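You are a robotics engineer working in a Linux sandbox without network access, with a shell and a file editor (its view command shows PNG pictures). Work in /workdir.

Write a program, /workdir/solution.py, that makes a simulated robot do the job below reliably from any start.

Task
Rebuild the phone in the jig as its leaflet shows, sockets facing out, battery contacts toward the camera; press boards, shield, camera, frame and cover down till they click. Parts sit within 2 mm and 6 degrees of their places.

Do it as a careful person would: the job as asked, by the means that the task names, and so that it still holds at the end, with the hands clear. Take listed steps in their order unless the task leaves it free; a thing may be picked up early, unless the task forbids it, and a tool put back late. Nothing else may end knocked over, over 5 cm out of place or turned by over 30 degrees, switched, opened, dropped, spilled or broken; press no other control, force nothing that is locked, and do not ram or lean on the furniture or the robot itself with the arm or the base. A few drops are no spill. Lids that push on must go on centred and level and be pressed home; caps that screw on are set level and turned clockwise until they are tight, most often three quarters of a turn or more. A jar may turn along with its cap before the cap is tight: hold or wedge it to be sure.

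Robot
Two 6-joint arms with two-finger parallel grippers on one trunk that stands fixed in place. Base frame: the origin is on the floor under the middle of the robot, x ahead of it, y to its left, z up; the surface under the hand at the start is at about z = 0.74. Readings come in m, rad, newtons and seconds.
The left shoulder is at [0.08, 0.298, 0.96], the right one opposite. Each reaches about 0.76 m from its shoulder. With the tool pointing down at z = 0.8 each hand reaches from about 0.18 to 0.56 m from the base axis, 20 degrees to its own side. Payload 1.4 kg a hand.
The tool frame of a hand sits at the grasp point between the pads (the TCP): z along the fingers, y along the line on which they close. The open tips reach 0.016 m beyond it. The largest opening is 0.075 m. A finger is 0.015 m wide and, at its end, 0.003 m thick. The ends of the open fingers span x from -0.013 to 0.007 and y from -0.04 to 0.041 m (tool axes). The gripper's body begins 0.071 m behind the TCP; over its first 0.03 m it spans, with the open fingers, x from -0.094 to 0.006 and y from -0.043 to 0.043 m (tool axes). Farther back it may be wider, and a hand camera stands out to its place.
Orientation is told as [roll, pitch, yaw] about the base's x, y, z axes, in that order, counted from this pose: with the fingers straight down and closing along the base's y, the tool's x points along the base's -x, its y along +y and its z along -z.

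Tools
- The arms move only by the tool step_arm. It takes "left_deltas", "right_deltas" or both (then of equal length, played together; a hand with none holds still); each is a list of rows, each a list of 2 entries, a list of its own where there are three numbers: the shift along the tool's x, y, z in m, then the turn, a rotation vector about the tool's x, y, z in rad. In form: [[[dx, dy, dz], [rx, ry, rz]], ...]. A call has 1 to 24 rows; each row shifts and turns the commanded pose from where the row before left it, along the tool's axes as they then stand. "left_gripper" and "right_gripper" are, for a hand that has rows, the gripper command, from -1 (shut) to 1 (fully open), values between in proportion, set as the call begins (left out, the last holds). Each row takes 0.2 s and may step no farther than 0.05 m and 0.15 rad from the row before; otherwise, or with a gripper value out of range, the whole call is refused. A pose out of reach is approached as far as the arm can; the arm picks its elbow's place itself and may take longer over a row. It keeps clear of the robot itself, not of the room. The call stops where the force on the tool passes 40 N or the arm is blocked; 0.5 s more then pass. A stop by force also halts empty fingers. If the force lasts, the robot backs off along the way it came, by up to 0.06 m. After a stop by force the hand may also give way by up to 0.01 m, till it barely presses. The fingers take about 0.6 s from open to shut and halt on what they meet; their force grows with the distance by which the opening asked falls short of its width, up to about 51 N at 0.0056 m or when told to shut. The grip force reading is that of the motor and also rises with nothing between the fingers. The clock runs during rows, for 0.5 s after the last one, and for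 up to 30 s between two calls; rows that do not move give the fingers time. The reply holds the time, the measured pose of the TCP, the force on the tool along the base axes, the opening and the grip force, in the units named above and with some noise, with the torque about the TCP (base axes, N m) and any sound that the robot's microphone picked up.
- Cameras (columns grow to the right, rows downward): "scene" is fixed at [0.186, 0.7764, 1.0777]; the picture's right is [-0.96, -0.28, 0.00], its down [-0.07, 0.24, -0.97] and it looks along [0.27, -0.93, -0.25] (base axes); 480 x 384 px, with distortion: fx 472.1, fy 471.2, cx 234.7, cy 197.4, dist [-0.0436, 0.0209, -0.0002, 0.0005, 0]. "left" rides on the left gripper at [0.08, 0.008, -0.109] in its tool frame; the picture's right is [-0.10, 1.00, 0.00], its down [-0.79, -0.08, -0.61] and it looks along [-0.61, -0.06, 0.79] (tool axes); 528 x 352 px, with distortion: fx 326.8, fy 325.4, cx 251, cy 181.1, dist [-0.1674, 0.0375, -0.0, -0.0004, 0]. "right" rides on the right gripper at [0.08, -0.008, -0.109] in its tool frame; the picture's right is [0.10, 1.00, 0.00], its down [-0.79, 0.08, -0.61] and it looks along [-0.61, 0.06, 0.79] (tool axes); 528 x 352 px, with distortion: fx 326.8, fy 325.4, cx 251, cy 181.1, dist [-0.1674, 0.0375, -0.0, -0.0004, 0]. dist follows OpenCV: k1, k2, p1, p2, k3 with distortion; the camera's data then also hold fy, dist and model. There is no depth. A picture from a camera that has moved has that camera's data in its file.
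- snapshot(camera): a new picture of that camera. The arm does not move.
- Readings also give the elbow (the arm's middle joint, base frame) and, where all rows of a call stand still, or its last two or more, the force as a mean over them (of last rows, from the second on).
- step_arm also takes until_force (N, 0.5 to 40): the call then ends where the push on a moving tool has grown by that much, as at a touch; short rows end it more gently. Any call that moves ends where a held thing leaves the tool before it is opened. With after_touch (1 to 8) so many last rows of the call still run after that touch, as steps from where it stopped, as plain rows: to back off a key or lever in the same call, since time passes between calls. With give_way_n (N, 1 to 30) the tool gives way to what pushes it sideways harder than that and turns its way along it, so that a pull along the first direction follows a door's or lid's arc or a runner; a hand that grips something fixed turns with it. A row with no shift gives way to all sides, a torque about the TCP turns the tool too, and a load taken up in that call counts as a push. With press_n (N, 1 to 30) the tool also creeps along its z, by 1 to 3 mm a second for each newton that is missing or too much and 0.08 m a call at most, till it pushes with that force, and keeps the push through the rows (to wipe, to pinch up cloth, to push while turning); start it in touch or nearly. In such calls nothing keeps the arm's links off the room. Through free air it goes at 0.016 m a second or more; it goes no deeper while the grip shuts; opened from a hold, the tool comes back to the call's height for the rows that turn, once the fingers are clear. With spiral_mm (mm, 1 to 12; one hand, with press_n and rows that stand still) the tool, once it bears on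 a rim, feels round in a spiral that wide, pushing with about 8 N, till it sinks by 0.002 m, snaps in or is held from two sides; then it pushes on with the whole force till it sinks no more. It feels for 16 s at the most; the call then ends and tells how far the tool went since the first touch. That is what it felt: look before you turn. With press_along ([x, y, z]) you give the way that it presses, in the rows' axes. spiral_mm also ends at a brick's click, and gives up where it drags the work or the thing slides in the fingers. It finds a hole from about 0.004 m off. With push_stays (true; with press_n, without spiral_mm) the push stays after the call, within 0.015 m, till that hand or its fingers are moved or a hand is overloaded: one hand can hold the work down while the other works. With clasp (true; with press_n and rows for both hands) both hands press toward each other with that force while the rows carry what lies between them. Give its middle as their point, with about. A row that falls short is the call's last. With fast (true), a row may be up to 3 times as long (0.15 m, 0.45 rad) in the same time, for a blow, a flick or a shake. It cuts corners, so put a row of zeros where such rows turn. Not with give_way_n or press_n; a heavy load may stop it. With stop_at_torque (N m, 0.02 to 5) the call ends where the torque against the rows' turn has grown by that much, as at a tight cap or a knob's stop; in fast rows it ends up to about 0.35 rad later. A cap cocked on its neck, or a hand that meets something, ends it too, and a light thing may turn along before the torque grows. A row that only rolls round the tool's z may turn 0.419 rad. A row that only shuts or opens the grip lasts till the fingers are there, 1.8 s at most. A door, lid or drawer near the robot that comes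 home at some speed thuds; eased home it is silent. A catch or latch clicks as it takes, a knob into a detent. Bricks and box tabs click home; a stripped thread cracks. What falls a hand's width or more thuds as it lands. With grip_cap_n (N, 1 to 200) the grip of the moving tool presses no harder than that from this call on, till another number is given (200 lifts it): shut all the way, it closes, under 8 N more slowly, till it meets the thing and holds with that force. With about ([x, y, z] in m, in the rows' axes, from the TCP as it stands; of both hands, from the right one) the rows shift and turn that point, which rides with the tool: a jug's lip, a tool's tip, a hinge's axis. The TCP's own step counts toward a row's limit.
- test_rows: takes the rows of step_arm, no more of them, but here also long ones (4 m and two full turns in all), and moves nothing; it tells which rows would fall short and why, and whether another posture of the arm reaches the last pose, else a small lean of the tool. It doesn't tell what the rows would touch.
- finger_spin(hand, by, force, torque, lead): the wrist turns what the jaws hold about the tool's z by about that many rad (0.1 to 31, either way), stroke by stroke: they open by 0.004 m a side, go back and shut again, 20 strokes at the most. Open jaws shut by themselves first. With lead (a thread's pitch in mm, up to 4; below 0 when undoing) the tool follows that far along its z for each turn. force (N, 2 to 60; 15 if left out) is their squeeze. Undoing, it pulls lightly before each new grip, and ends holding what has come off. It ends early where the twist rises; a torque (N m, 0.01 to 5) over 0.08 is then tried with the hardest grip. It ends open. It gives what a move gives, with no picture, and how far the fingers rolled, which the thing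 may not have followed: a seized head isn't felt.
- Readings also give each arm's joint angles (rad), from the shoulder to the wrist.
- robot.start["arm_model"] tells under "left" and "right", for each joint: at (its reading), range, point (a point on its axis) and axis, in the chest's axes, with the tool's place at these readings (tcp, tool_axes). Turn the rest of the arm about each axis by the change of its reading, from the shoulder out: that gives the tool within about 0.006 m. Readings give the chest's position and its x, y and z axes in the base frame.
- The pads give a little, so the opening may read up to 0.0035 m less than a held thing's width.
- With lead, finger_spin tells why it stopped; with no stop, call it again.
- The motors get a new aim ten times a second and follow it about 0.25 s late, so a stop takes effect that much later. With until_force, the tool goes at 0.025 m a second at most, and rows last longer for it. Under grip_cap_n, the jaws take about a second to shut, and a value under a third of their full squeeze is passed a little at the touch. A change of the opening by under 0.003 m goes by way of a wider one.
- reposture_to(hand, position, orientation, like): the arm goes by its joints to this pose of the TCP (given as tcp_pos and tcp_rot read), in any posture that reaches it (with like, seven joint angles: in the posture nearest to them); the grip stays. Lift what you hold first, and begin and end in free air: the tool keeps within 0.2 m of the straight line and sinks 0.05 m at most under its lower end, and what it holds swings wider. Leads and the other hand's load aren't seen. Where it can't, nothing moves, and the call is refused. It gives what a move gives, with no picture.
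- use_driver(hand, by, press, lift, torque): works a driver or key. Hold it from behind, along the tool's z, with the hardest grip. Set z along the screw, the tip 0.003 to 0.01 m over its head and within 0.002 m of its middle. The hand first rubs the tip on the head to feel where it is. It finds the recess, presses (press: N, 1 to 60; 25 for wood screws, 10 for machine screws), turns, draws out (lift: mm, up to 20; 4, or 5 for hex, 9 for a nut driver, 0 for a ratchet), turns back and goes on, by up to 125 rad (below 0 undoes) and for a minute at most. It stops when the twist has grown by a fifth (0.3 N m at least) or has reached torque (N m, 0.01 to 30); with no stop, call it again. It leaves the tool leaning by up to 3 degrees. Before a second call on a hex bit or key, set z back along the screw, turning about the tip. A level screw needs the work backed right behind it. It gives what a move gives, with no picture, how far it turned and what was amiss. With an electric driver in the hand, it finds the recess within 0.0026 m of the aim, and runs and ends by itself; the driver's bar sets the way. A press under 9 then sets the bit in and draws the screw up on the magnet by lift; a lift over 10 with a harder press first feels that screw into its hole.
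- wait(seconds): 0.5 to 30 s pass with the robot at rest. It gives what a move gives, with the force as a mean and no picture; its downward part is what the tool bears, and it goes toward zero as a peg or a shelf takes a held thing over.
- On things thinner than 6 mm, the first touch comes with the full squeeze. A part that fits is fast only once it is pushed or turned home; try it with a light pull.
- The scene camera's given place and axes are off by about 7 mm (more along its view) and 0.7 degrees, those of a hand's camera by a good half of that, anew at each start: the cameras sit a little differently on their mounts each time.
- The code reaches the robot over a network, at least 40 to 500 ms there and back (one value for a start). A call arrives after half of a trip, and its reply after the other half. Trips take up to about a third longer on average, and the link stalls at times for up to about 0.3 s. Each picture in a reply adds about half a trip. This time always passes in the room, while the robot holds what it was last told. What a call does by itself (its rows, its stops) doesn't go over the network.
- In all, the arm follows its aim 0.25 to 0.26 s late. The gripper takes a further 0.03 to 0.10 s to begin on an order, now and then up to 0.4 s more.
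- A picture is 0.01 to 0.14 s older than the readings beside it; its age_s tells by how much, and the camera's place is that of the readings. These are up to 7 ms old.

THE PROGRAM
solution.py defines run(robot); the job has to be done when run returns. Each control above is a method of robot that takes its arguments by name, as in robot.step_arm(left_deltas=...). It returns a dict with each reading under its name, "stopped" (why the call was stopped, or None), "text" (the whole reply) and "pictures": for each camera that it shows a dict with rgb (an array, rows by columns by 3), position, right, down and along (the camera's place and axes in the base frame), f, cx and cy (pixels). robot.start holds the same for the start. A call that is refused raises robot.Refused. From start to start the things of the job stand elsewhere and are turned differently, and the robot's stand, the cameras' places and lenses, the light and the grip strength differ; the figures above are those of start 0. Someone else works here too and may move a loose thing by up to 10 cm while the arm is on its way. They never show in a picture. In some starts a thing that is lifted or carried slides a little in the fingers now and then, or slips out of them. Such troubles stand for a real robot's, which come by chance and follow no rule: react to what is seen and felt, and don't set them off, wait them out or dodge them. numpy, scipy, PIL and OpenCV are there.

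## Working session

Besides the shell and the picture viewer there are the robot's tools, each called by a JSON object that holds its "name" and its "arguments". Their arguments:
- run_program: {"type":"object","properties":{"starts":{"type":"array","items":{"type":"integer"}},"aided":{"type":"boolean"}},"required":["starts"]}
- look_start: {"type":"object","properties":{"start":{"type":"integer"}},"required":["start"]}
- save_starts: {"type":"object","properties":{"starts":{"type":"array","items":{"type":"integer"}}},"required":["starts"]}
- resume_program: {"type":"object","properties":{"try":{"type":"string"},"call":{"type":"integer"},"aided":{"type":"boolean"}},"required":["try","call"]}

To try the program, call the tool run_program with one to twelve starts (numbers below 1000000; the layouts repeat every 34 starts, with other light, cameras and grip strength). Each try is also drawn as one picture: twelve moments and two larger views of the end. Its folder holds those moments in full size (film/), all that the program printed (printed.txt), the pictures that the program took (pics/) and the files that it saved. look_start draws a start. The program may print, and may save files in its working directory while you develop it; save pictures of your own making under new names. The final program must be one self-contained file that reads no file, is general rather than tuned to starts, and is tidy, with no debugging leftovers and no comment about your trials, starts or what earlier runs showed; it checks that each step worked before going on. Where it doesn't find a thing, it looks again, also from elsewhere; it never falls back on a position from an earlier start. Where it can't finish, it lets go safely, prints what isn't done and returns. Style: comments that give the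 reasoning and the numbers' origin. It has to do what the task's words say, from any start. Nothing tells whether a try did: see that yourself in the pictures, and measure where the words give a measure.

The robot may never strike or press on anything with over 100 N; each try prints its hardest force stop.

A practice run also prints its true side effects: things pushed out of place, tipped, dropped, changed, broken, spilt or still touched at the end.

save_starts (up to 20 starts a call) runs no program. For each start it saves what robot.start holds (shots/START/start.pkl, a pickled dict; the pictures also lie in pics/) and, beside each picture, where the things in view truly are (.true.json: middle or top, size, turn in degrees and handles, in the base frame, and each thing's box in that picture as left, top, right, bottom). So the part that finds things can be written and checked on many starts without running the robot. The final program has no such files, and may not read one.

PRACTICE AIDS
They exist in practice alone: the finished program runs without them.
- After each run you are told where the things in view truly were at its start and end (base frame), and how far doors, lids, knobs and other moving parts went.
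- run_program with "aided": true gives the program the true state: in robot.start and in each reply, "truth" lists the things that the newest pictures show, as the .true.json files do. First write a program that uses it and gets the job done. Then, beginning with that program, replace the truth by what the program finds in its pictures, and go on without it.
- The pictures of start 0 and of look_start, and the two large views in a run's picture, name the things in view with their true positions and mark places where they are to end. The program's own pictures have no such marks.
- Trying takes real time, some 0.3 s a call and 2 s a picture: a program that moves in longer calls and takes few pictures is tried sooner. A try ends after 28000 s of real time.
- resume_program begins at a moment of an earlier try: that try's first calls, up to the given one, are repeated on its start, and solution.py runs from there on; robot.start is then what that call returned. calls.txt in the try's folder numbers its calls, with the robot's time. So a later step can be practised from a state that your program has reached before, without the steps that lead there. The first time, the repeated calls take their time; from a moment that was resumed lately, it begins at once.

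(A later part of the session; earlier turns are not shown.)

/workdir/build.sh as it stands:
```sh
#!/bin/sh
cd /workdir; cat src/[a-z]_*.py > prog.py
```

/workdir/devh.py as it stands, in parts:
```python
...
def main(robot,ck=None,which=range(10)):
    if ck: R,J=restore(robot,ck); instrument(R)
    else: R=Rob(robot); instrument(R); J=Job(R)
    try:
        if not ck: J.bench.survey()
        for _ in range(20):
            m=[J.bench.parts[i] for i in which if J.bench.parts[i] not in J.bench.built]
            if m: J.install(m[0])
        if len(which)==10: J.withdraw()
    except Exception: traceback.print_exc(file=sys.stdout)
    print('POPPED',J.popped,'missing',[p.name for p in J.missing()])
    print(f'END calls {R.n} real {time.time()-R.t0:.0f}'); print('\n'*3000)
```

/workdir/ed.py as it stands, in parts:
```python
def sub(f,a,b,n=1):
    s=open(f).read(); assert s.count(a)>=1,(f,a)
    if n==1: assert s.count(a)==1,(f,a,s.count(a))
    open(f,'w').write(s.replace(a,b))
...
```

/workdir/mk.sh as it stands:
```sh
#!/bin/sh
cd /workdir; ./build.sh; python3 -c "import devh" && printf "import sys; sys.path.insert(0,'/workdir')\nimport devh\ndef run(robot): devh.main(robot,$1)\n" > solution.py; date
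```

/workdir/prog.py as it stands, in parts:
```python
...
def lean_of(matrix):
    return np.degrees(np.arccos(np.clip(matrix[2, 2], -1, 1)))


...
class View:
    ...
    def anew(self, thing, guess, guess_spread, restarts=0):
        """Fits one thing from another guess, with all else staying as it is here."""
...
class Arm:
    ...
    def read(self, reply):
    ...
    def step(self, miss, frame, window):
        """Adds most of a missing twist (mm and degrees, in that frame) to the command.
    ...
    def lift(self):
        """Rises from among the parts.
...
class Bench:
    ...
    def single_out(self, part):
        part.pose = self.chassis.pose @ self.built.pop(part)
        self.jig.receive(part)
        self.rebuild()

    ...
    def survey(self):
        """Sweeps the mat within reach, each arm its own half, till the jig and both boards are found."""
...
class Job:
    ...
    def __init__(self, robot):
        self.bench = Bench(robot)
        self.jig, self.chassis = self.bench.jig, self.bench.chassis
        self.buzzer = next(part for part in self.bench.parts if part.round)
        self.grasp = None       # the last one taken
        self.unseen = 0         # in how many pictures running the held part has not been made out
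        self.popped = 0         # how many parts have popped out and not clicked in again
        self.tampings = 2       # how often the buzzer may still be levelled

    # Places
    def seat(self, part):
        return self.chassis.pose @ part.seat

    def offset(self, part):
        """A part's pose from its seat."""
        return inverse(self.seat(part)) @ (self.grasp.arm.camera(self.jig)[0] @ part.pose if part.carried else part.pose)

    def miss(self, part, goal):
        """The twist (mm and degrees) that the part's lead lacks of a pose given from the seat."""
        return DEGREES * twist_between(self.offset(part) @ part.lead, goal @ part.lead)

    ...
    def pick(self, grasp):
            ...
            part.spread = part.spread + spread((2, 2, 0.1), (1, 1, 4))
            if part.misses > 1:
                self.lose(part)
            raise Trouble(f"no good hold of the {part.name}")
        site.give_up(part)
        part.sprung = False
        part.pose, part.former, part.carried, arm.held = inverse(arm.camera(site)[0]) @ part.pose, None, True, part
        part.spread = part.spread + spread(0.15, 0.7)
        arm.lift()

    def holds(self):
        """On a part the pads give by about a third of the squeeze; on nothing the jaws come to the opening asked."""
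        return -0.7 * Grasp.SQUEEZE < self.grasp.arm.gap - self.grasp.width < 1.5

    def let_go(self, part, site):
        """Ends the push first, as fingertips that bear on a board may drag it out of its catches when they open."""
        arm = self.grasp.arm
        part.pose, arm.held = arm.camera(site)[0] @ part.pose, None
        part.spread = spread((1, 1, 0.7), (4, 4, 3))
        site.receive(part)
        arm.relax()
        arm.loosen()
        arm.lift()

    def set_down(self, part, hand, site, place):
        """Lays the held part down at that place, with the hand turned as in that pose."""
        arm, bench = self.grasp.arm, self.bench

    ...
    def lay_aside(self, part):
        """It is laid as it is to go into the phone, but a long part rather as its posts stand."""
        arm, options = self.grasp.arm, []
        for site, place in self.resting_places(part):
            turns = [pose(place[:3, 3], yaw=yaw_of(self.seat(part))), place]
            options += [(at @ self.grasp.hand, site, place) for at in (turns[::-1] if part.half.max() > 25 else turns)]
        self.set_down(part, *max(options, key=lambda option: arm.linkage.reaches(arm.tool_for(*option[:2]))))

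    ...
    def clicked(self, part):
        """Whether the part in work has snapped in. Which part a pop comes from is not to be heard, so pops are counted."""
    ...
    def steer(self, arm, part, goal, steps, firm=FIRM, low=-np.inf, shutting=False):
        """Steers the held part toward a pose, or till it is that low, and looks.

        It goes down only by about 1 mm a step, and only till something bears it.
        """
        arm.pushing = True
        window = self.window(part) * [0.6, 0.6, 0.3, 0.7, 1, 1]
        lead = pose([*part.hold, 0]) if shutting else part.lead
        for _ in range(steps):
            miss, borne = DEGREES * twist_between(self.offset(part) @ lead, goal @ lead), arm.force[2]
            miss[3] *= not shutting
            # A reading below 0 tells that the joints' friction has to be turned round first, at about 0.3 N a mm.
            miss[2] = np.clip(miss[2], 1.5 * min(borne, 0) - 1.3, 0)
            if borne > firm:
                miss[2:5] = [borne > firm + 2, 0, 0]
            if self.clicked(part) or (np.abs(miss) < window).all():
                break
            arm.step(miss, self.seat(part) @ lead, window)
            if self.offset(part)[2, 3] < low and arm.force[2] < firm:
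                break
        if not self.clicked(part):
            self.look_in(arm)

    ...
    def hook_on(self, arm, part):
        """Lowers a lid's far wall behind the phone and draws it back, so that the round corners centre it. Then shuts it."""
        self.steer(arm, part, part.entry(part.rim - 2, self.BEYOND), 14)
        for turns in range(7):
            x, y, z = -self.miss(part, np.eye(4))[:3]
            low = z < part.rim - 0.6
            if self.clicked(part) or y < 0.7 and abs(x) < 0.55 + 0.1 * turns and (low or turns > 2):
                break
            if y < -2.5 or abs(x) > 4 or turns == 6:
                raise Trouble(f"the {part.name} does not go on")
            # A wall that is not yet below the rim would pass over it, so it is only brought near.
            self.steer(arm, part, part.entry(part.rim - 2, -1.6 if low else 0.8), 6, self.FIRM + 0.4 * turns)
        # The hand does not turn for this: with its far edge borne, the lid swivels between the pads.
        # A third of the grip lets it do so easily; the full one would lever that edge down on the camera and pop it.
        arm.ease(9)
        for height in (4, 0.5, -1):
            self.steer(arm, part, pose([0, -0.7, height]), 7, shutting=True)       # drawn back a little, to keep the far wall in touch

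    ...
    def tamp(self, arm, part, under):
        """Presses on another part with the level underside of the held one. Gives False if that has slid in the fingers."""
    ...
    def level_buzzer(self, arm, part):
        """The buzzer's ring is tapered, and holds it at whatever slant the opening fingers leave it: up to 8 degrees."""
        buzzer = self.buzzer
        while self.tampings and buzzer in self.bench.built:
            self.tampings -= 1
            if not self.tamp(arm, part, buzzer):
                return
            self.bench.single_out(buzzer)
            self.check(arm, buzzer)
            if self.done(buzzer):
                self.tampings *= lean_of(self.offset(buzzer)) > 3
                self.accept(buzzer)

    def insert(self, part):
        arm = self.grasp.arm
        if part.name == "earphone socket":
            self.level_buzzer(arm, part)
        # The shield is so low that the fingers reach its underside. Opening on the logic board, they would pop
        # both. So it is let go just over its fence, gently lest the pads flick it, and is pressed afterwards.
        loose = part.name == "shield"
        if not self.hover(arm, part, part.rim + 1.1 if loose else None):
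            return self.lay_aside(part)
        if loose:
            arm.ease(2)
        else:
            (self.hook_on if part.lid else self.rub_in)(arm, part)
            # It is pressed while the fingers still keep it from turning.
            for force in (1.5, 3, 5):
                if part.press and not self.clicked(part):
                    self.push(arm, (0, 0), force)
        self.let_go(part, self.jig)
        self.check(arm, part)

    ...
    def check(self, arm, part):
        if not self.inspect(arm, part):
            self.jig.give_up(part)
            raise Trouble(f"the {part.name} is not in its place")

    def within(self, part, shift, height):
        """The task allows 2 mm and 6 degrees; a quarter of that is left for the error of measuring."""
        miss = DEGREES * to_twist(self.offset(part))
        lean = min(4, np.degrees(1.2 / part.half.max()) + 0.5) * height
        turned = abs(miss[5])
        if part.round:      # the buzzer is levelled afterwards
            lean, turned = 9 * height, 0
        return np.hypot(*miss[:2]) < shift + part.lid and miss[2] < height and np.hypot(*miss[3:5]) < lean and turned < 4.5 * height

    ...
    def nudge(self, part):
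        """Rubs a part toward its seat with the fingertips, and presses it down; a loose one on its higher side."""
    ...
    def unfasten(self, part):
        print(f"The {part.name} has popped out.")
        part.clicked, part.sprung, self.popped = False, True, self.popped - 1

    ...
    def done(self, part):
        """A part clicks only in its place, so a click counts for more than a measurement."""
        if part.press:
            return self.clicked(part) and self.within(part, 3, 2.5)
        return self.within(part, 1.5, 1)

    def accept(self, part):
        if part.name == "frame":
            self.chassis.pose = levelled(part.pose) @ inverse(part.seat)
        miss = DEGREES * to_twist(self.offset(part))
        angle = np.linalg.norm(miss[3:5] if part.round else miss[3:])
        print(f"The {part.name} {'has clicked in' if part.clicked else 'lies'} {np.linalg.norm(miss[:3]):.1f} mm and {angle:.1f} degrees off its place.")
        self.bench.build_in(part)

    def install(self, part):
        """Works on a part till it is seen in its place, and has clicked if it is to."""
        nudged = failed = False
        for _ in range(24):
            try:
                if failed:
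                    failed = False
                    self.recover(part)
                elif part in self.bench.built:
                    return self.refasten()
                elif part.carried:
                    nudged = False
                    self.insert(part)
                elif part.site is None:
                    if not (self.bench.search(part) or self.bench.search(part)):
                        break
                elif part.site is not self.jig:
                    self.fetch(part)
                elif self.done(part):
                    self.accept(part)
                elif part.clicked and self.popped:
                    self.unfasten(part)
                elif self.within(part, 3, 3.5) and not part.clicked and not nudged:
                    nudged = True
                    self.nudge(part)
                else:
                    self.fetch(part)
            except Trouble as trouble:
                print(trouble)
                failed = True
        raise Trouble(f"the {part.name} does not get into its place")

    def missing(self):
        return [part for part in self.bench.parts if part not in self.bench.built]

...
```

```bash
cd /workdir; cat ed.py; python3 - <<'E'
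from ed import *
sub(F,'''        self.tampings = 2       # how often the buzzer may still be levelled
''','''        self.tampings = 0       # how often the buzzer may still be levelled
''')
sub(F,'''            if self.clicked(part) or (np.abs(miss) < window).all():
                break
            arm.step(miss''','''            if self.clicked(part) or shutting and self.popped or (np.abs(miss) < window).all():
                break
            arm.step(miss''')
sub(F,'''        buzzer = self.buzzer
        while self.tampings and buzzer in self.bench.built:
            self.tampings -= 1
            if not self.tamp(arm, part, buzzer):
                return
            self.bench.single_out(buzzer)
            self.check(arm, buzzer)
            if self.done(buzzer):
                self.tampings *= lean_of(self.offset(buzzer)) > 3
                self.accept(buzzer)
''','''        buzzer = self.buzzer
        while self.tampings and buzzer in self.bench.built and self.tamp(arm, part, buzzer):
            self.review(buzzer)
            self.tampings = self.tampings - 1 if lean_of(self.offset(buzzer)) > 3 else 0
''')
sub(F,'''            self.level_buzzer(arm, part)
        # The shield''','''            self.level_buzzer(arm, part)
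            if self.buzzer not in self.bench.built:
                return self.lay_aside(part)
        # The shield''')
sub(F,'''            # It is pressed while the fingers still keep it from turning.
            for force in (1.5, 3, 5):
                if part.press and not self.clicked(part):
''','''            # It is pressed while the fingers still keep it from turning. But a lid is left loose on what has popped under it.
            for force in (1.5, 3, 5):
                if part.press and not self.clicked(part) and not (part.lid and self.popped):
''')
sub(F,'''    def within(self, part, shift, height):''','''    def review(self, part):
        """Measures a part anew that is built in. If it has been shifted, it is missing again."""
        if part in self.bench.built:
            self.bench.single_out(part)
            self.check(self.grasp.arm, part)
            if self.done(part):
                self.accept(part)

    def within(self, part, shift, height):''')
sub(F,'''        arm.lift()
        self.check(arm, part)

    def refasten(self):
        """After a pop, measures the parts with catches that lie open. One that has sprung up is to be put in anew.

        If all seem to be in their places, they are pressed till as many have clicked again.
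        """
        fastened = [part for part in self.bench.parts if part.press and part in self.bench.built]
        lids = [part for part in fastened if part.lid]
        if lids:
            fastened = [part for part in fastened if part.seat[2, 3] + part.height > lids[-1].seat[2, 3] + lids[-1].height - 0.1]
        for part in fastened:
            if self.popped:
                self.bench.single_out(part)
''','''        arm.lift()
        self.check(arm, part)
        # A click between two calls is not heard. Unlatched, a part would stand 1.1 mm high.
        if part.press and not self.clicked(part) and self.within(part, 1.2, 0.7):
            print(f"The {part.name} is down, and must have clicked before.")
            part.clicked, self.popped = True, self.popped + part.sprung

    def refasten(self):
        """After a pop, measures the parts with catches. One that has sprung up is to be put in anew.

        If all seem to be in their places, or a lid hides them, those that can be reached are pressed till as many have clicked again.
        """
        lids = [part.seat[2, 3] + part.height for part in self.bench.parts if part.lid and part.site in (None, self.jig)]
        fastened = [part for part in self.bench.parts
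                    if part.press and part in self.bench.built and part.seat[2, 3] + part.height >= max(lids, default=0)]
        for part in fastened:
            if self.popped and not lids:
                self.bench.single_out(part)
''')
sub(F,'''        """A part clicks only in its place, so a click counts for more than a measurement."""
        if part.press:
            return self.clicked(part) and self.within(part, 3, 2.5)
''','''        """A part clicks only in its place, so a click counts for more than a measurement, unless a pop has followed."""
        if part.press:
            return self.clicked(part) and (not self.popped or self.within(part, 3, 2.5))
''')
sub(F,'''        print(f"The {part.name} {'has clicked in' if part.clicked else 'lies'} {np.linalg.norm(miss[:3]):.1f} mm and {angle:.1f} degrees off its place.")
''','''        measure = f"lies {np.linalg.norm(miss[:3]):.1f} mm and {angle:.1f} degrees off its place"
        print(f"The {part.name} {'has clicked in' if part.clicked else measure}.")
''')
sub(F,'''        nudged = failed = False
        for _ in range(24):''','''        nudges, failed = 0, False
        if part.round:
            self.tampings = 2
        for _ in range(24):''')
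sub(F,'''                    nudged = False
                    self.insert(part)
''','''                    nudges = 0
                    self.insert(part)
                elif part is not self.missing()[0]:
                    return
''')
sub(F,'''                    self.accept(part)
                elif part.clicked and self.popped:
                    self.unfasten(part)
                elif self.within(part, 3, 3.5) and not part.clicked and not nudged:
                    nudged = True
                    self.nudge(part)
''','''                    self.accept(part)
                    if part.name == "camera":       # the fingers open to within 1 mm of the buzzer
                        self.review(self.buzzer)
                elif part.clicked:
                    self.unfasten(part)
                elif self.within(part, 3, 3.5) and nudges <= bool(part.press):
                    # One with catches gets a second try, since taking it out would lift the phone if it were fast after all.
                    nudges += 1
                    if part.lid:
                        self.refasten()
                    self.nudge(part)
''')
E
cat sum.sh; ./build.sh
```

```text
def sub(f,a,b,n=1):
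    s=open(f).read(); assert s.count(a)>=1,(f,a)
    if n==1: assert s.count(a)==1,(f,a,s.count(a))
    open(f,'w').write(s.replace(a,b))
A='src/a_geometry.py';B='src/b_shapes.py'; C='src/c_vision.py'; D='src/d_arm.py'; E='src/e_bench.py'; F='src/f_job.py'
#!/bin/sh
for d in /workdir/runs/$1*; do echo "## $(basename $d)"; grep -v '^$\|^ look\|^  creep\|^  steer\|^  lift\|^  relax\|^  weigh\|^\.\|^ sight\|^ gain\|stops so far: [0-9]*.\]$\|TRUTH\|^hover\|^rubbed\|^hooked\|^picked\|^=====\|^TOUCH\|^TAMPED\|^INSPECT' $d/printed.txt | sed "s/ *\[\([0-9]*\)\] t=[0-9.]* *\['heard: \(.*\)'\]/\2[\1]/; s/^The \([a-z]*\).* \([0-9.]*\) mm and \([0-9.]*\) degrees off its place./OK:\1 \2,\3;/; s/ left 0 / l/; s/ right 0 / r/; s/ board//; s/ socket//" | cut -c1-110 | tr '\n' ' '; echo; done
```

```bash
cd /workdir; python3 - <<'E'
from ed import *
sub(F,'''        lids = [part.seat[2, 3] + part.height for part in self.bench.parts if part.lid and part.site in (None, self.jig)]
        fastened = [part for part in self.bench.parts
                    if part.press and part in self.bench.built and part.seat[2, 3] + part.height >= max(lids, default=0)]
''','''        tops = {part: part.seat[2, 3] + part.height for part in self.bench.parts if part in self.bench.built or part.site is self.jig}
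        lids = [top for part, top in tops.items() if part.lid]
        fastened = [part for part, top in tops.items() if part.press and part in self.bench.built and top >= max(lids, default=0)]
''')
s=open('devh.py').read()
s=s.replace('''    try:
        if not ck: J.bench.survey()
''','''    Job.missing=lambda J: [J.bench.parts[i] for i in which if J.bench.parts[i] not in J.bench.built]
    try:
        if not ck: J.bench.survey()
''')
open('devh.py','w').write(s)
E
cp -r src /tmp/src_070
python3 - <<'E'
import os; os.chdir('/workdir')
from ed import *
sub(F,'''        for height in (4, 0.5, -1):
''','''        for height in (6,) if part.name == "frame" else (4, 0.5, -1):
''')
sub(F,'''not (part.lid and self.popped):''','''not (part.lid and self.popped or part.name == "frame"):''')
E
sed -i 's/s\/^The \\(\[a-z\]\*\\).\* \\(\[0-9.\]\*\\) mm/s\/^The \\([a-z]*\\).* has clicked in.\/OK:\\1;\/; &/' sum.sh; cat sum.sh | cut -c300-700; ./mk.sh "None,[3,7]"
```

```text
.]* *\['heard: \(.*\)'\]/\2[\1]/; s/^The \([a-z]*\).* has clicked in./OK:\1;/; s/^The \([a-z]*\).* \([0-9.]*\) mm and \([0-9.]*\) degrees off its place./OK:\1 \2,\3;/; s/ left 0 / l/; s/ right 0 / r/; s/ board//; s/ socket//" | cut -c1-110 | tr '\n' ' '; echo; done
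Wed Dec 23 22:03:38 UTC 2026
```

{"name": "run_program", "arguments": {"starts": [0,1,3,5,7,28,30,34,35,38,42,55], "aided": true}}

```text
start 0: the program ran to its end; ended at 200 s after 162 calls; force stops 0; side effects: none; picture: runs/073_start0/film.png
truly, at the start (base frame, m): blue earphone socket middle [0.48, 0.293, 0.756], turned -121.0 degrees; round gold buzzer motor middle [0.431, 0.211, 0.756], turned -121.0 degrees; black ringer speaker middle [0.4, 0.25, 0.756], turned -121.0 degrees; slim black battery middle [0.437, -0.091, 0.757], turned -30.0 degrees; teal logic board middle [0.521, 0.257, 0.756], turned -121.0 degrees; silver shield cover middle [0.494, 0.18, 0.753], turned -121.0 degrees; square camera module middle [0.455, 0.252, 0.758], turned -121.0 degrees; green port board middle [0.433, 0.305, 0.756], turned -121.0 degrees; white middle frame middle [0.549, -0.102, 0.755], turned -120.0 degrees; red back cover middle [0.502, -0.181, 0.755], turned -120.0 degrees; white parts board middle [0.463, 0.238, 0.747], turned -121.0 degrees; cracked display middle [0.453, 0.453, 0.756], turned -90.0 degrees; black spares board middle [0.453, 0.453, 0.747], turned -90.0 degrees; grey parts board middle [0.503, -0.129, 0.749], turned -120.0 degrees; stripped grey chassis middle [0.523, 0.048, 0.767], turned -90.0 degrees; red scrap tray middle [0.578, 0.438, 0.75], turned -90.0 degrees
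truly, at the end (base frame, m): blue earphone socket middle [0.48, 0.293, 0.756], turned -121.0 degrees; round gold buzzer motor middle [0.431, 0.211, 0.756], turned -121.0 degrees; black ringer speaker middle [0.4, 0.25, 0.756], turned -121.0 degrees; slim black battery middle [0.437, -0.091, 0.757], turned -30.0 degrees; teal logic board middle [0.521, 0.257, 0.756], turned -121.0 degrees; silver shield cover middle [0.494, 0.18, 0.753], turned -121.0 degrees; square camera module middle [0.569, 0.048, 0.771], turned -91.0 degrees; green port board middle [0.433, 0.305, 0.756], turned -121.0 degrees; white middle frame middle [0.523, 0.048, 0.77], turned -90.0 degrees; red back cover middle [0.502, -0.181, 0.755], turned -120.0 degrees; stripped grey chassis middle [0.523, 0.048, 0.767], turned -90.0 degrees; white parts board middle [0.463, 0.238, 0.747], turned -121.0 degrees; grey parts board middle [0.503, -0.129, 0.749], turned -120.0 degrees; phone rebuild leaflet middle [0.782, -0.071, 0.873], turned -96.0 degrees; red scrap tray middle [0.578, 0.438, 0.75], turned -90.0 degrees

start 1: the program ran to its end; ended at 182 s after 172 calls; force stops 0; side effects: none; picture: runs/073_start1/film.png
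truly, at the start (base frame, m): blue earphone socket middle [0.425, 0.201, 0.756], turned -64.0 degrees; round gold buzzer motor middle [0.467, 0.115, 0.756], turned -64.0 degrees; black ringer speaker middle [0.418, 0.111, 0.756], turned -64.0 degrees; slim black battery middle [0.452, -0.156, 0.757], turned -9.0 degrees; teal logic board middle [0.477, 0.215, 0.756], turned -64.0 degrees; silver shield cover middle [0.527, 0.151, 0.753], turned -64.0 degrees; square camera module middle [0.446, 0.158, 0.758], turned -64.0 degrees; green port board middle [0.39, 0.168, 0.756], turned -64.0 degrees; white middle frame middle [0.561, -0.127, 0.755], turned -99.0 degrees; red back cover middle [0.544, -0.217, 0.755], turned -99.0 degrees; white parts board middle [0.462, 0.157, 0.747], turned -64.0 degrees; stripped grey chassis middle [0.523, -0.002, 0.767], turned -90.0 degrees; cracked display middle [0.453, 0.403, 0.756], turned -90.0 degrees; grey parts board middle [0.527, -0.168, 0.749], turned -99.0 degrees; black spares board middle [0.453, 0.403, 0.747], turned -90.0 degrees; red scrap tray middle [0.578, 0.388, 0.75], turned -90.0 degrees
truly, at the end (base frame, m): blue earphone socket middle [0.425, 0.201, 0.756], turned -64.0 degrees; round gold buzzer motor middle [0.467, 0.115, 0.756], turned -64.0 degrees; black ringer speaker middle [0.418, 0.111, 0.756], turned -64.0 degrees; slim black battery middle [0.452, -0.156, 0.757], turned -9.0 degrees; teal logic board middle [0.477, 0.215, 0.756], turned -64.0 degrees; silver shield cover middle [0.527, 0.151, 0.753], turned -64.0 degrees; square camera module middle [0.569, -0.002, 0.771], turned -90.0 degrees; green port board middle [0.39, 0.168, 0.756], turned -64.0 degrees; white middle frame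 middle [0.523, -0.002, 0.77], turned -90.0 degrees; red back cover middle [0.544, -0.217, 0.755], turned -99.0 degrees; stripped grey chassis middle [0.523, -0.002, 0.767], turned -90.0 degrees; grey parts board middle [0.527, -0.168, 0.749], turned -99.0 degrees; white parts board middle [0.462, 0.157, 0.747], turned -64.0 degrees; phone rebuild leaflet middle [0.761, 0.052, 0.873], turned -88.0 degrees; cracked display middle [0.453, 0.403, 0.756], turned -90.0 degrees; black spares board middle [0.453, 0.403, 0.747], turned -90.0 degrees

start 3: the program ran to its end; ended at 185 s after 56 calls; force stops 0; side effects: none; picture: runs/073_start3/film.png
truly, at the start (base frame, m): blue earphone socket middle [0.535, 0.149, 0.756], turned -102.0 degrees; round gold buzzer motor middle [0.515, 0.055, 0.756], turned -102.0 degrees; black ringer speaker middle [0.474, 0.082, 0.756], turned -102.0 degrees; slim black battery middle [0.433, -0.29, 0.757], turned 31.0 degrees; teal logic board middle [0.585, 0.128, 0.756], turned -102.0 degrees; silver shield cover middle [0.585, 0.047, 0.753], turned -102.0 degrees; square camera module middle [0.525, 0.102, 0.758], turned -102.0 degrees; green port board middle [0.487, 0.145, 0.756], turned -102.0 degrees; white middle frame middle [0.498, -0.198, 0.755], turned -59.0 degrees; red back cover middle [0.543, -0.278, 0.755], turned -59.0 degrees; cracked display middle [0.503, 0.353, 0.756], turned -90.0 degrees; black spares board middle [0.503, 0.353, 0.747], turned -90.0 degrees; white parts board middle [0.537, 0.092, 0.747], turned -102.0 degrees; stripped grey chassis middle [0.573, -0.052, 0.767], turned -90.0 degrees; grey parts board middle [0.498, -0.252, 0.749], turned -59.0 degrees; red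 scrap tray middle [0.628, 0.338, 0.75], turned -90.0 degrees
truly, at the end (base frame, m): blue earphone socket middle [0.535, 0.149, 0.756], turned -102.0 degrees; round gold buzzer motor middle [0.515, 0.055, 0.756], turned -102.0 degrees; black ringer speaker middle [0.474, 0.082, 0.756], turned -102.0 degrees; slim black battery middle [0.433, -0.29, 0.757], turned 31.0 degrees; teal logic board middle [0.585, 0.128, 0.756], turned -102.0 degrees; silver shield cover middle [0.585, 0.047, 0.753], turned -102.0 degrees; square camera module middle [0.524, 0.089, 0.752], turned 78.0 degrees; green port board middle [0.487, 0.145, 0.756], turned -102.0 degrees; white middle frame middle [0.498, -0.198, 0.755], turned -59.0 degrees; red back cover middle [0.543, -0.278, 0.755], turned -59.0 degrees; white parts board middle [0.537, 0.092, 0.747], turned -102.0 degrees; stripped grey chassis middle [0.573, -0.052, 0.767], turned -90.0 degrees; cracked display middle [0.503, 0.353, 0.756], turned -90.0 degrees; black spares board middle [0.503, 0.353, 0.747], turned -90.0 degrees; grey parts board middle [0.498, -0.252, 0.749], turned -59.0 degrees; red scrap tray middle [0.628, 0.338, 0.75], turned -90.0 degrees

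start 5: the program ran to its end; ended at 215 s after 179 calls; force stops 0; side effects: none; picture: runs/073_start5/film.png
truly, at the start (base frame, m): blue earphone socket middle [0.546, 0.3, 0.756], turned -123.0 degrees; round gold buzzer motor middle [0.494, 0.219, 0.756], turned -123.0 degrees; black ringer speaker middle [0.465, 0.259, 0.756], turned -123.0 degrees; slim black battery middle [0.504, -0.107, 0.757], turned -30.0 degrees; teal logic board middle [0.585, 0.262, 0.756], turned -123.0 degrees; silver shield cover middle [0.556, 0.186, 0.753], turned -123.0 degrees; square camera module middle [0.52, 0.26, 0.758], turned -123.0 degrees; green port board middle [0.5, 0.313, 0.756], turned -123.0 degrees; white middle frame middle [0.616, -0.119, 0.755], turned -120.0 degrees; red back cover middle [0.568, -0.198, 0.755], turned -120.0 degrees; white parts board middle [0.527, 0.245, 0.747], turned -123.0 degrees; cracked display middle [0.503, 0.453, 0.756], turned -90.0 degrees; black spares board middle [0.503, 0.453, 0.747], turned -90.0 degrees; stripped grey chassis middle [0.573, 0.048, 0.767], turned -90.0 degrees; grey parts board middle [0.569, -0.145, 0.749], turned -120.0 degrees
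truly, at the end (base frame, m): blue earphone socket middle [0.546, 0.3, 0.756], turned -123.0 degrees; round gold buzzer motor middle [0.494, 0.219, 0.756], turned -123.0 degrees; black ringer speaker middle [0.465, 0.259, 0.756], turned -123.0 degrees; slim black battery middle [0.504, -0.107, 0.757], turned -30.0 degrees; teal logic board middle [0.585, 0.262, 0.756], turned -123.0 degrees; silver shield cover middle [0.556, 0.186, 0.753], turned -123.0 degrees; square camera module middle [0.619, 0.048, 0.771], turned -90.0 degrees; green port board middle [0.5, 0.313, 0.756], turned -123.0 degrees; white middle frame middle [0.573, 0.048, 0.77], turned -90.0 degrees; red back cover middle [0.568, -0.198, 0.755], turned -120.0 degrees; stripped grey chassis middle [0.573, 0.048, 0.767], turned -90.0 degrees; grey parts board middle [0.569, -0.145, 0.749], turned -120.0 degrees; white parts board middle [0.527, 0.245, 0.747], turned -123.0 degrees; phone rebuild leaflet middle [0.846, 0.112, 0.873], turned -99.0 degrees; cracked display middle [0.503, 0.453, 0.756], turned -90.0 degrees; black spares board middle [0.503, 0.453, 0.747], turned -90.0 degrees

start 7: the program ran to its end; ended at 198 s after 149 calls; force stops 0; side effects: none; picture: runs/073_start7/film.png
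truly, at the start (base frame, m): blue earphone socket middle [0.509, 0.185, 0.756], turned -87.0 degrees; round gold buzzer motor middle [0.514, 0.089, 0.756], turned -87.0 degrees; black ringer speaker middle [0.467, 0.105, 0.756], turned -87.0 degrees; slim black battery middle [0.395, -0.159, 0.757], turned -19.0 degrees; teal logic board middle [0.563, 0.177, 0.756], turned -87.0 degrees; silver shield cover middle [0.584, 0.098, 0.753], turned -87.0 degrees; square camera module middle [0.512, 0.137, 0.758], turned -87.0 degrees; green port board middle [0.464, 0.168, 0.756], turned -87.0 degrees; white middle frame middle [0.507, -0.15, 0.755], turned -109.0 degrees; red back cover middle [0.475, -0.236, 0.755], turned -109.0 degrees; cracked display middle [0.453, 0.403, 0.756], turned -90.0 degrees; white key mat middle [0.484, 0.538, 0.778], turned -90.0 degrees; grey parts board middle [0.466, -0.184, 0.749], turned -109.0 degrees; black spares board middle [0.453, 0.403, 0.747], turned -90.0 degrees; stripped grey chassis middle [0.523, -0.002, 0.767], turned -90.0 degrees; orange front cover middle [0.508, 0.538, 0.776], turned -90.0 degrees
truly, at the end (base frame, m): blue earphone socket middle [0.509, 0.185, 0.756], turned -87.0 degrees; round gold buzzer motor middle [0.514, 0.089, 0.756], turned -87.0 degrees; black ringer speaker middle [0.467, 0.105, 0.756], turned -87.0 degrees; slim black battery middle [0.395, -0.159, 0.757], turned -19.0 degrees; teal logic board middle [0.563, 0.177, 0.756], turned -87.0 degrees; silver shield cover middle [0.584, 0.098, 0.753], turned -87.0 degrees; square camera module middle [0.569, -0.002, 0.771], turned -89.0 degrees; green port board middle [0.464, 0.168, 0.756], turned -87.0 degrees; white middle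 frame middle [0.523, -0.002, 0.77], turned -90.0 degrees; red back cover middle [0.475, -0.236, 0.755], turned -109.0 degrees; stripped grey chassis middle [0.523, -0.002, 0.767], turned -90.0 degrees; grey parts board middle [0.466, -0.184, 0.749], turned -109.0 degrees; white parts board middle [0.526, 0.129, 0.747], turned -87.0 degrees; phone rebuild leaflet middle [0.765, 0.022, 0.873], turned -85.0 degrees; white key mat middle [0.484, 0.538, 0.778], turned -90.0 degrees; orange front cover middle [0.508, 0.538, 0.776], turned -90.0 degrees

start 28: the program ran to its end; ended at 232 s after 163 calls; force stops 0; side effects: none; picture: runs/073_start28/film.png
truly, at the start (base frame, m): blue earphone socket middle [0.523, 0.104, 0.756], turned -86.0 degrees; round gold buzzer motor middle [0.53, 0.008, 0.756], turned -86.0 degrees; black ringer speaker middle [0.483, 0.022, 0.756], turned -86.0 degrees; slim black battery middle [0.432, -0.299, 0.757], turned 17.0 degrees; teal logic board middle [0.577, 0.098, 0.756], turned -86.0 degrees; silver shield cover middle [0.599, 0.019, 0.753], turned -86.0 degrees; square camera module middle [0.526, 0.056, 0.758], turned -86.0 degrees; green port board middle [0.478, 0.086, 0.756], turned -86.0 degrees; white middle frame middle [0.517, -0.225, 0.755], turned -73.0 degrees; red back cover middle [0.542, -0.314, 0.755], turned -73.0 degrees; cracked display middle [0.453, 0.303, 0.756], turned -90.0 degrees; black spares board middle [0.453, 0.303, 0.747], turned -90.0 degrees; white parts board middle [0.541, 0.049, 0.747], turned -86.0 degrees; grey parts board middle [0.505, -0.277, 0.749], turned -73.0 degrees; red scrap tray middle [0.578, 0.288, 0.75], turned -90.0 degrees; white key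 mat middle [0.484, 0.438, 0.778], turned -90.0 degrees
truly, at the end (base frame, m): blue earphone socket middle [0.523, 0.104, 0.756], turned -86.0 degrees; round gold buzzer motor middle [0.53, 0.008, 0.756], turned -86.0 degrees; black ringer speaker middle [0.483, 0.022, 0.756], turned -86.0 degrees; teal logic board middle [0.577, 0.098, 0.756], turned -86.0 degrees; silver shield cover middle [0.599, 0.019, 0.753], turned -86.0 degrees; square camera module middle [0.569, -0.102, 0.771], turned -90.0 degrees; green port board middle [0.478, 0.086, 0.756], turned -86.0 degrees; white middle frame middle [0.523, -0.102, 0.77], turned -90.0 degrees; red back cover middle [0.542, -0.314, 0.755], turned -73.0 degrees; stripped grey chassis middle [0.523, -0.102, 0.767], turned -90.0 degrees; grey parts board middle [0.505, -0.277, 0.749], turned -73.0 degrees; white parts board middle [0.541, 0.049, 0.747], turned -86.0 degrees; phone rebuild leaflet middle [0.811, -0.131, 0.873], turned -85.0 degrees; cracked display middle [0.453, 0.303, 0.756], turned -90.0 degrees; black spares board middle [0.453, 0.303, 0.747], turned -90.0 degrees; white key mat middle [0.484, 0.438, 0.778], turned -90.0 degrees

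start 30: the program ran to its end; ended at 148 s after 132 calls; force stops 0; side effects: none; picture: runs/073_start30/film.png
truly, at the start (base frame, m): blue earphone socket middle [0.441, 0.316, 0.756], turned -103.0 degrees; round gold buzzer motor middle [0.419, 0.222, 0.756], turned -103.0 degrees; black ringer speaker middle [0.378, 0.25, 0.756], turned -103.0 degrees; slim black battery middle [0.412, -0.088, 0.757], turned 18.0 degrees; teal logic board middle [0.491, 0.294, 0.756], turned -103.0 degrees; silver shield cover middle [0.488, 0.212, 0.753], turned -103.0 degrees; square camera module middle [0.43, 0.269, 0.758], turned -103.0 degrees; green port board middle [0.393, 0.313, 0.756], turned -103.0 degrees; white middle frame middle [0.495, -0.012, 0.755], turned -72.0 degrees; red back cover middle [0.522, -0.1, 0.755], turned -72.0 degrees; white parts board middle [0.442, 0.258, 0.747], turned -103.0 degrees; grey parts board middle [0.484, -0.064, 0.749], turned -72.0 degrees; cracked display middle [0.503, 0.503, 0.756], turned -90.0 degrees; black spares board middle [0.503, 0.503, 0.747], turned -90.0 degrees; stripped grey chassis middle [0.573, 0.098, 0.767], turned -90.0 degrees; red scrap tray middle [0.628, 0.488, 0.75], turned -90.0 degrees
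truly, at the end (base frame, m): blue earphone socket middle [0.441, 0.316, 0.756], turned -103.0 degrees; round gold buzzer motor middle [0.419, 0.222, 0.756], turned -103.0 degrees; black ringer speaker middle [0.378, 0.25, 0.756], turned -103.0 degrees; slim black battery middle [0.412, -0.088, 0.757], turned 18.0 degrees; teal logic board middle [0.491, 0.294, 0.756], turned -103.0 degrees; silver shield cover middle [0.488, 0.212, 0.753], turned -103.0 degrees; square camera module middle [0.619, 0.098, 0.771], turned -89.0 degrees; green port board middle [0.393, 0.313, 0.756], turned -103.0 degrees; white middle frame middle [0.573, 0.098, 0.77], turned -90.0 degrees; red back cover middle [0.522, -0.1, 0.755], turned -72.0 degrees; stripped grey chassis middle [0.573, 0.098, 0.767], turned -90.0 degrees; white parts board middle [0.442, 0.258, 0.747], turned -103.0 degrees; grey parts board middle [0.484, -0.064, 0.749], turned -72.0 degrees; phone rebuild leaflet middle [0.827, 0.162, 0.873], turned -102.0 degrees; red scrap tray middle [0.628, 0.488, 0.75], turned -90.0 degrees; cracked display middle [0.503, 0.503, 0.756], turned -90.0 degrees

start 34: the program ran to its end; ended at 175 s after 149 calls; force stops 0; side effects: none; picture: runs/073_start34/film.png
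truly, at the start (base frame, m): blue earphone socket middle [0.48, 0.293, 0.756], turned -121.0 degrees; round gold buzzer motor middle [0.431, 0.211, 0.756], turned -121.0 degrees; black ringer speaker middle [0.4, 0.25, 0.756], turned -121.0 degrees; slim black battery middle [0.437, -0.091, 0.757], turned -30.0 degrees; teal logic board middle [0.521, 0.257, 0.756], turned -121.0 degrees; silver shield cover middle [0.494, 0.18, 0.753], turned -121.0 degrees; square camera module middle [0.455, 0.252, 0.758], turned -121.0 degrees; green port board middle [0.433, 0.305, 0.756], turned -121.0 degrees; white middle frame middle [0.549, -0.102, 0.755], turned -120.0 degrees; red back cover middle [0.502, -0.181, 0.755], turned -120.0 degrees; white parts board middle [0.463, 0.238, 0.747], turned -121.0 degrees; cracked display middle [0.453, 0.453, 0.756], turned -90.0 degrees; black spares board middle [0.453, 0.453, 0.747], turned -90.0 degrees; stripped grey chassis middle [0.523, 0.048, 0.767], turned -90.0 degrees; grey parts board middle [0.503, -0.129, 0.749], turned -120.0 degrees; red scrap tray middle [0.578, 0.438, 0.75], turned -90.0 degrees
truly, at the end (base frame, m): blue earphone socket middle [0.48, 0.293, 0.756], turned -121.0 degrees; round gold buzzer motor middle [0.431, 0.211, 0.756], turned -121.0 degrees; black ringer speaker middle [0.4, 0.25, 0.756], turned -121.0 degrees; slim black battery middle [0.437, -0.091, 0.757], turned -30.0 degrees; teal logic board middle [0.521, 0.257, 0.756], turned -121.0 degrees; silver shield cover middle [0.494, 0.18, 0.753], turned -121.0 degrees; square camera module middle [0.569, 0.048, 0.771], turned -89.0 degrees; green port board middle [0.433, 0.305, 0.756], turned -121.0 degrees; white middle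 frame middle [0.523, 0.048, 0.77], turned -90.0 degrees; red back cover middle [0.502, -0.181, 0.755], turned -120.0 degrees; stripped grey chassis middle [0.523, 0.048, 0.767], turned -90.0 degrees; grey parts board middle [0.503, -0.129, 0.749], turned -120.0 degrees; white parts board middle [0.463, 0.238, 0.747], turned -121.0 degrees; phone rebuild leaflet middle [0.782, -0.071, 0.873], turned -96.0 degrees; cracked display middle [0.453, 0.453, 0.756], turned -90.0 degrees; black spares board middle [0.453, 0.453, 0.747], turned -90.0 degrees

start 35: the program ran to its end; ended at 176 s after 167 calls; force stops 0; side effects: none; picture: runs/073_start35/film.png
truly, at the start (base frame, m): blue earphone socket middle [0.425, 0.201, 0.756], turned -64.0 degrees; round gold buzzer motor middle [0.467, 0.115, 0.756], turned -64.0 degrees; black ringer speaker middle [0.418, 0.111, 0.756], turned -64.0 degrees; slim black battery middle [0.452, -0.156, 0.757], turned -9.0 degrees; teal logic board middle [0.477, 0.215, 0.756], turned -64.0 degrees; silver shield cover middle [0.527, 0.151, 0.753], turned -64.0 degrees; square camera module middle [0.446, 0.158, 0.758], turned -64.0 degrees; green port board middle [0.39, 0.168, 0.756], turned -64.0 degrees; white middle frame middle [0.561, -0.127, 0.755], turned -99.0 degrees; red back cover middle [0.544, -0.217, 0.755], turned -99.0 degrees; white parts board middle [0.462, 0.157, 0.747], turned -64.0 degrees; cracked display middle [0.453, 0.403, 0.756], turned -90.0 degrees; black spares board middle [0.453, 0.403, 0.747], turned -90.0 degrees; stripped grey chassis middle [0.523, -0.002, 0.767], turned -90.0 degrees; grey parts board middle [0.527, -0.168, 0.749], turned -99.0 degrees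; red scrap tray middle [0.578, 0.388, 0.75], turned -90.0 degrees
truly, at the end (base frame, m): blue earphone socket middle [0.425, 0.201, 0.756], turned -64.0 degrees; round gold buzzer motor middle [0.467, 0.115, 0.756], turned -64.0 degrees; black ringer speaker middle [0.418, 0.111, 0.756], turned -64.0 degrees; slim black battery middle [0.452, -0.156, 0.757], turned -9.0 degrees; teal logic board middle [0.477, 0.215, 0.756], turned -64.0 degrees; silver shield cover middle [0.527, 0.151, 0.753], turned -64.0 degrees; square camera module middle [0.569, -0.002, 0.771], turned -91.0 degrees; green port board middle [0.39, 0.168, 0.756], turned -64.0 degrees; white middle frame middle [0.523, -0.002, 0.77], turned -90.0 degrees; red back cover middle [0.544, -0.217, 0.755], turned -99.0 degrees; stripped grey chassis middle [0.523, -0.002, 0.767], turned -90.0 degrees; grey parts board middle [0.527, -0.168, 0.749], turned -99.0 degrees; white parts board middle [0.462, 0.157, 0.747], turned -64.0 degrees; phone rebuild leaflet middle [0.761, 0.052, 0.873], turned -88.0 degrees; cracked display middle [0.453, 0.403, 0.756], turned -90.0 degrees; black spares board middle [0.453, 0.403, 0.747], turned -90.0 degrees

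start 38: the program ran to its end; ended at 207 s after 173 calls; force stops 0; side effects: none; picture: runs/073_start38/film.png
truly, at the start (base frame, m): blue earphone socket middle [0.488, 0.155, 0.756], turned -78.0 degrees; round gold buzzer motor middle [0.508, 0.061, 0.756], turned -78.0 degrees; black ringer speaker middle [0.459, 0.069, 0.756], turned -78.0 degrees; slim black battery middle [0.397, -0.278, 0.757], turned 38.0 degrees; teal logic board middle [0.543, 0.156, 0.756], turned -78.0 degrees; silver shield cover middle [0.575, 0.081, 0.753], turned -78.0 degrees; square camera module middle [0.498, 0.108, 0.758], turned -78.0 degrees; green port board middle [0.446, 0.132, 0.756], turned -78.0 degrees; white middle frame middle [0.449, -0.178, 0.755], turned -52.0 degrees; red back cover middle [0.504, -0.252, 0.755], turned -52.0 degrees; white parts board middle [0.513, 0.103, 0.747], turned -78.0 degrees; grey parts board middle [0.456, -0.231, 0.749], turned -52.0 degrees; cracked display middle [0.503, 0.353, 0.756], turned -90.0 degrees; black spares board middle [0.503, 0.353, 0.747], turned -90.0 degrees; stripped grey chassis middle [0.573, -0.052, 0.767], turned -90.0 degrees; red scrap tray middle [0.628, 0.338, 0.75], turned -90.0 degrees
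truly, at the end (base frame, m): blue earphone socket middle [0.488, 0.155, 0.756], turned -78.0 degrees; round gold buzzer motor middle [0.508, 0.061, 0.756], turned -78.0 degrees; black ringer speaker middle [0.459, 0.069, 0.756], turned -78.0 degrees; slim black battery middle [0.397, -0.278, 0.757], turned 38.0 degrees; teal logic board middle [0.543, 0.156, 0.756], turned -78.0 degrees; silver shield cover middle [0.575, 0.081, 0.753], turned -78.0 degrees; square camera module middle [0.619, -0.052, 0.771], turned -89.0 degrees; green port board middle [0.446, 0.132, 0.756], turned -78.0 degrees; white middle frame middle [0.573, -0.052, 0.77], turned -90.0 degrees; red back cover middle [0.504, -0.252, 0.755], turned -52.0 degrees; stripped grey chassis middle [0.573, -0.052, 0.767], turned -90.0 degrees; grey parts board middle [0.456, -0.231, 0.749], turned -52.0 degrees; white parts board middle [0.513, 0.103, 0.747], turned -78.0 degrees; phone rebuild leaflet middle [0.828, -0.121, 0.873], turned -80.0 degrees; cracked display middle [0.503, 0.353, 0.756], turned -90.0 degrees; black spares board middle [0.503, 0.353, 0.747], turned -90.0 degrees

start 42: the program ran to its end; ended at 190 s after 165 calls; force stops 0; side effects: none; picture: runs/073_start42/film.png
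truly, at the start (base frame, m): blue earphone socket middle [0.479, 0.155, 0.756], turned -75.0 degrees; round gold buzzer motor middle [0.503, 0.062, 0.756], turned -75.0 degrees; black ringer speaker middle [0.454, 0.068, 0.756], turned -75.0 degrees; slim black battery middle [0.463, -0.228, 0.757], turned -5.0 degrees; teal logic board middle [0.534, 0.158, 0.756], turned -75.0 degrees; silver shield cover middle [0.57, 0.085, 0.753], turned -75.0 degrees; square camera module middle [0.491, 0.108, 0.758], turned -75.0 degrees; green port board middle [0.438, 0.129, 0.756], turned -75.0 degrees; white middle frame middle [0.569, -0.192, 0.755], turned -95.0 degrees; red back cover middle [0.559, -0.283, 0.755], turned -95.0 degrees; white key mat middle [0.484, 0.488, 0.778], turned -90.0 degrees; cracked display middle [0.453, 0.353, 0.756], turned -90.0 degrees; orange front cover middle [0.508, 0.488, 0.776], turned -90.0 degrees; black spares board middle [0.453, 0.353, 0.747], turned -90.0 degrees; new display middle [0.532, 0.488, 0.776], turned -90.0 degrees; beige parts board middle [0.508, 0.648, 0.747], turned -90.0 degrees
truly, at the end (base frame, m): blue earphone socket middle [0.479, 0.155, 0.756], turned -75.0 degrees; round gold buzzer motor middle [0.503, 0.062, 0.756], turned -75.0 degrees; black ringer speaker middle [0.454, 0.068, 0.756], turned -75.0 degrees; slim black battery middle [0.463, -0.228, 0.757], turned -5.0 degrees; teal logic board middle [0.534, 0.158, 0.756], turned -75.0 degrees; silver shield cover middle [0.57, 0.085, 0.753], turned -75.0 degrees; square camera module middle [0.569, -0.052, 0.771], turned -91.0 degrees; green port board middle [0.438, 0.129, 0.756], turned -75.0 degrees; white middle frame middle [0.523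, -0.052, 0.77], turned -90.0 degrees; red back cover middle [0.559, -0.283, 0.755], turned -95.0 degrees; stripped grey chassis middle [0.523, -0.052, 0.767], turned -90.0 degrees; grey parts board middle [0.538, -0.235, 0.749], turned -95.0 degrees; white parts board middle [0.507, 0.104, 0.747], turned -75.0 degrees; phone rebuild leaflet middle [0.812, -0.076, 0.873], turned -91.0 degrees; cracked display middle [0.453, 0.353, 0.756], turned -90.0 degrees; black spares board middle [0.453, 0.353, 0.747], turned -90.0 degrees

start 55: the program ran to its end; ended at 249 s after 146 calls; force stops 0; side effects: none; picture: runs/073_start55/film.png
truly, at the start (base frame, m): blue earphone socket middle [0.498, 0.278, 0.756], turned -77.0 degrees; round gold buzzer motor middle [0.519, 0.185, 0.756], turned -77.0 degrees; black ringer speaker middle [0.47, 0.192, 0.756], turned -77.0 degrees; slim black battery middle [0.451, -0.143, 0.757], turned 22.0 degrees; teal logic board middle [0.553, 0.28, 0.756], turned -77.0 degrees; silver shield cover middle [0.586, 0.206, 0.753], turned -77.0 degrees; square camera module middle [0.509, 0.232, 0.758], turned -77.0 degrees; green port board middle [0.457, 0.255, 0.756], turned -77.0 degrees; white middle frame middle [0.53, -0.062, 0.755], turned -68.0 degrees; red back cover middle [0.562, -0.148, 0.755], turned -68.0 degrees; white parts board middle [0.524, 0.227, 0.747], turned -77.0 degrees; black spares board middle [0.553, 0.453, 0.747], turned -90.0 degrees; grey parts board middle [0.522, -0.115, 0.749], turned -68.0 degrees; stripped grey chassis middle [0.623, 0.048, 0.767], turned -90.0 degrees
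truly, at the end (base frame, m): blue earphone socket middle [0.498, 0.278, 0.756], turned -77.0 degrees; round gold buzzer motor middle [0.519, 0.185, 0.756], turned -77.0 degrees; black ringer speaker middle [0.47, 0.192, 0.756], turned -77.0 degrees; slim black battery middle [0.451, -0.143, 0.757], turned 22.0 degrees; teal logic board middle [0.553, 0.28, 0.756], turned -77.0 degrees; silver shield cover middle [0.586, 0.206, 0.753], turned -77.0 degrees; square camera module middle [0.669, 0.048, 0.771], turned -89.0 degrees; green port board middle [0.457, 0.255, 0.756], turned -77.0 degrees; white middle frame middle [0.623, 0.048, 0.77], turned -90.0 degrees; red back cover middle [0.562, -0.148, 0.755], turned -68.0 degrees; stripped grey chassis middle [0.623, 0.048, 0.767], turned -90.0 degrees; white parts board middle [0.524, 0.227, 0.747], turned -77.0 degrees; grey parts board middle [0.522, -0.115, 0.749], turned -68.0 degrees; phone rebuild leaflet middle [0.878, 0.05, 0.873], turned -82.0 degrees; red scrap tray middle [0.678, 0.438, 0.75], turned -90.0 degrees; black spares board middle [0.553, 0.453, 0.747], turned -90.0 degrees
```

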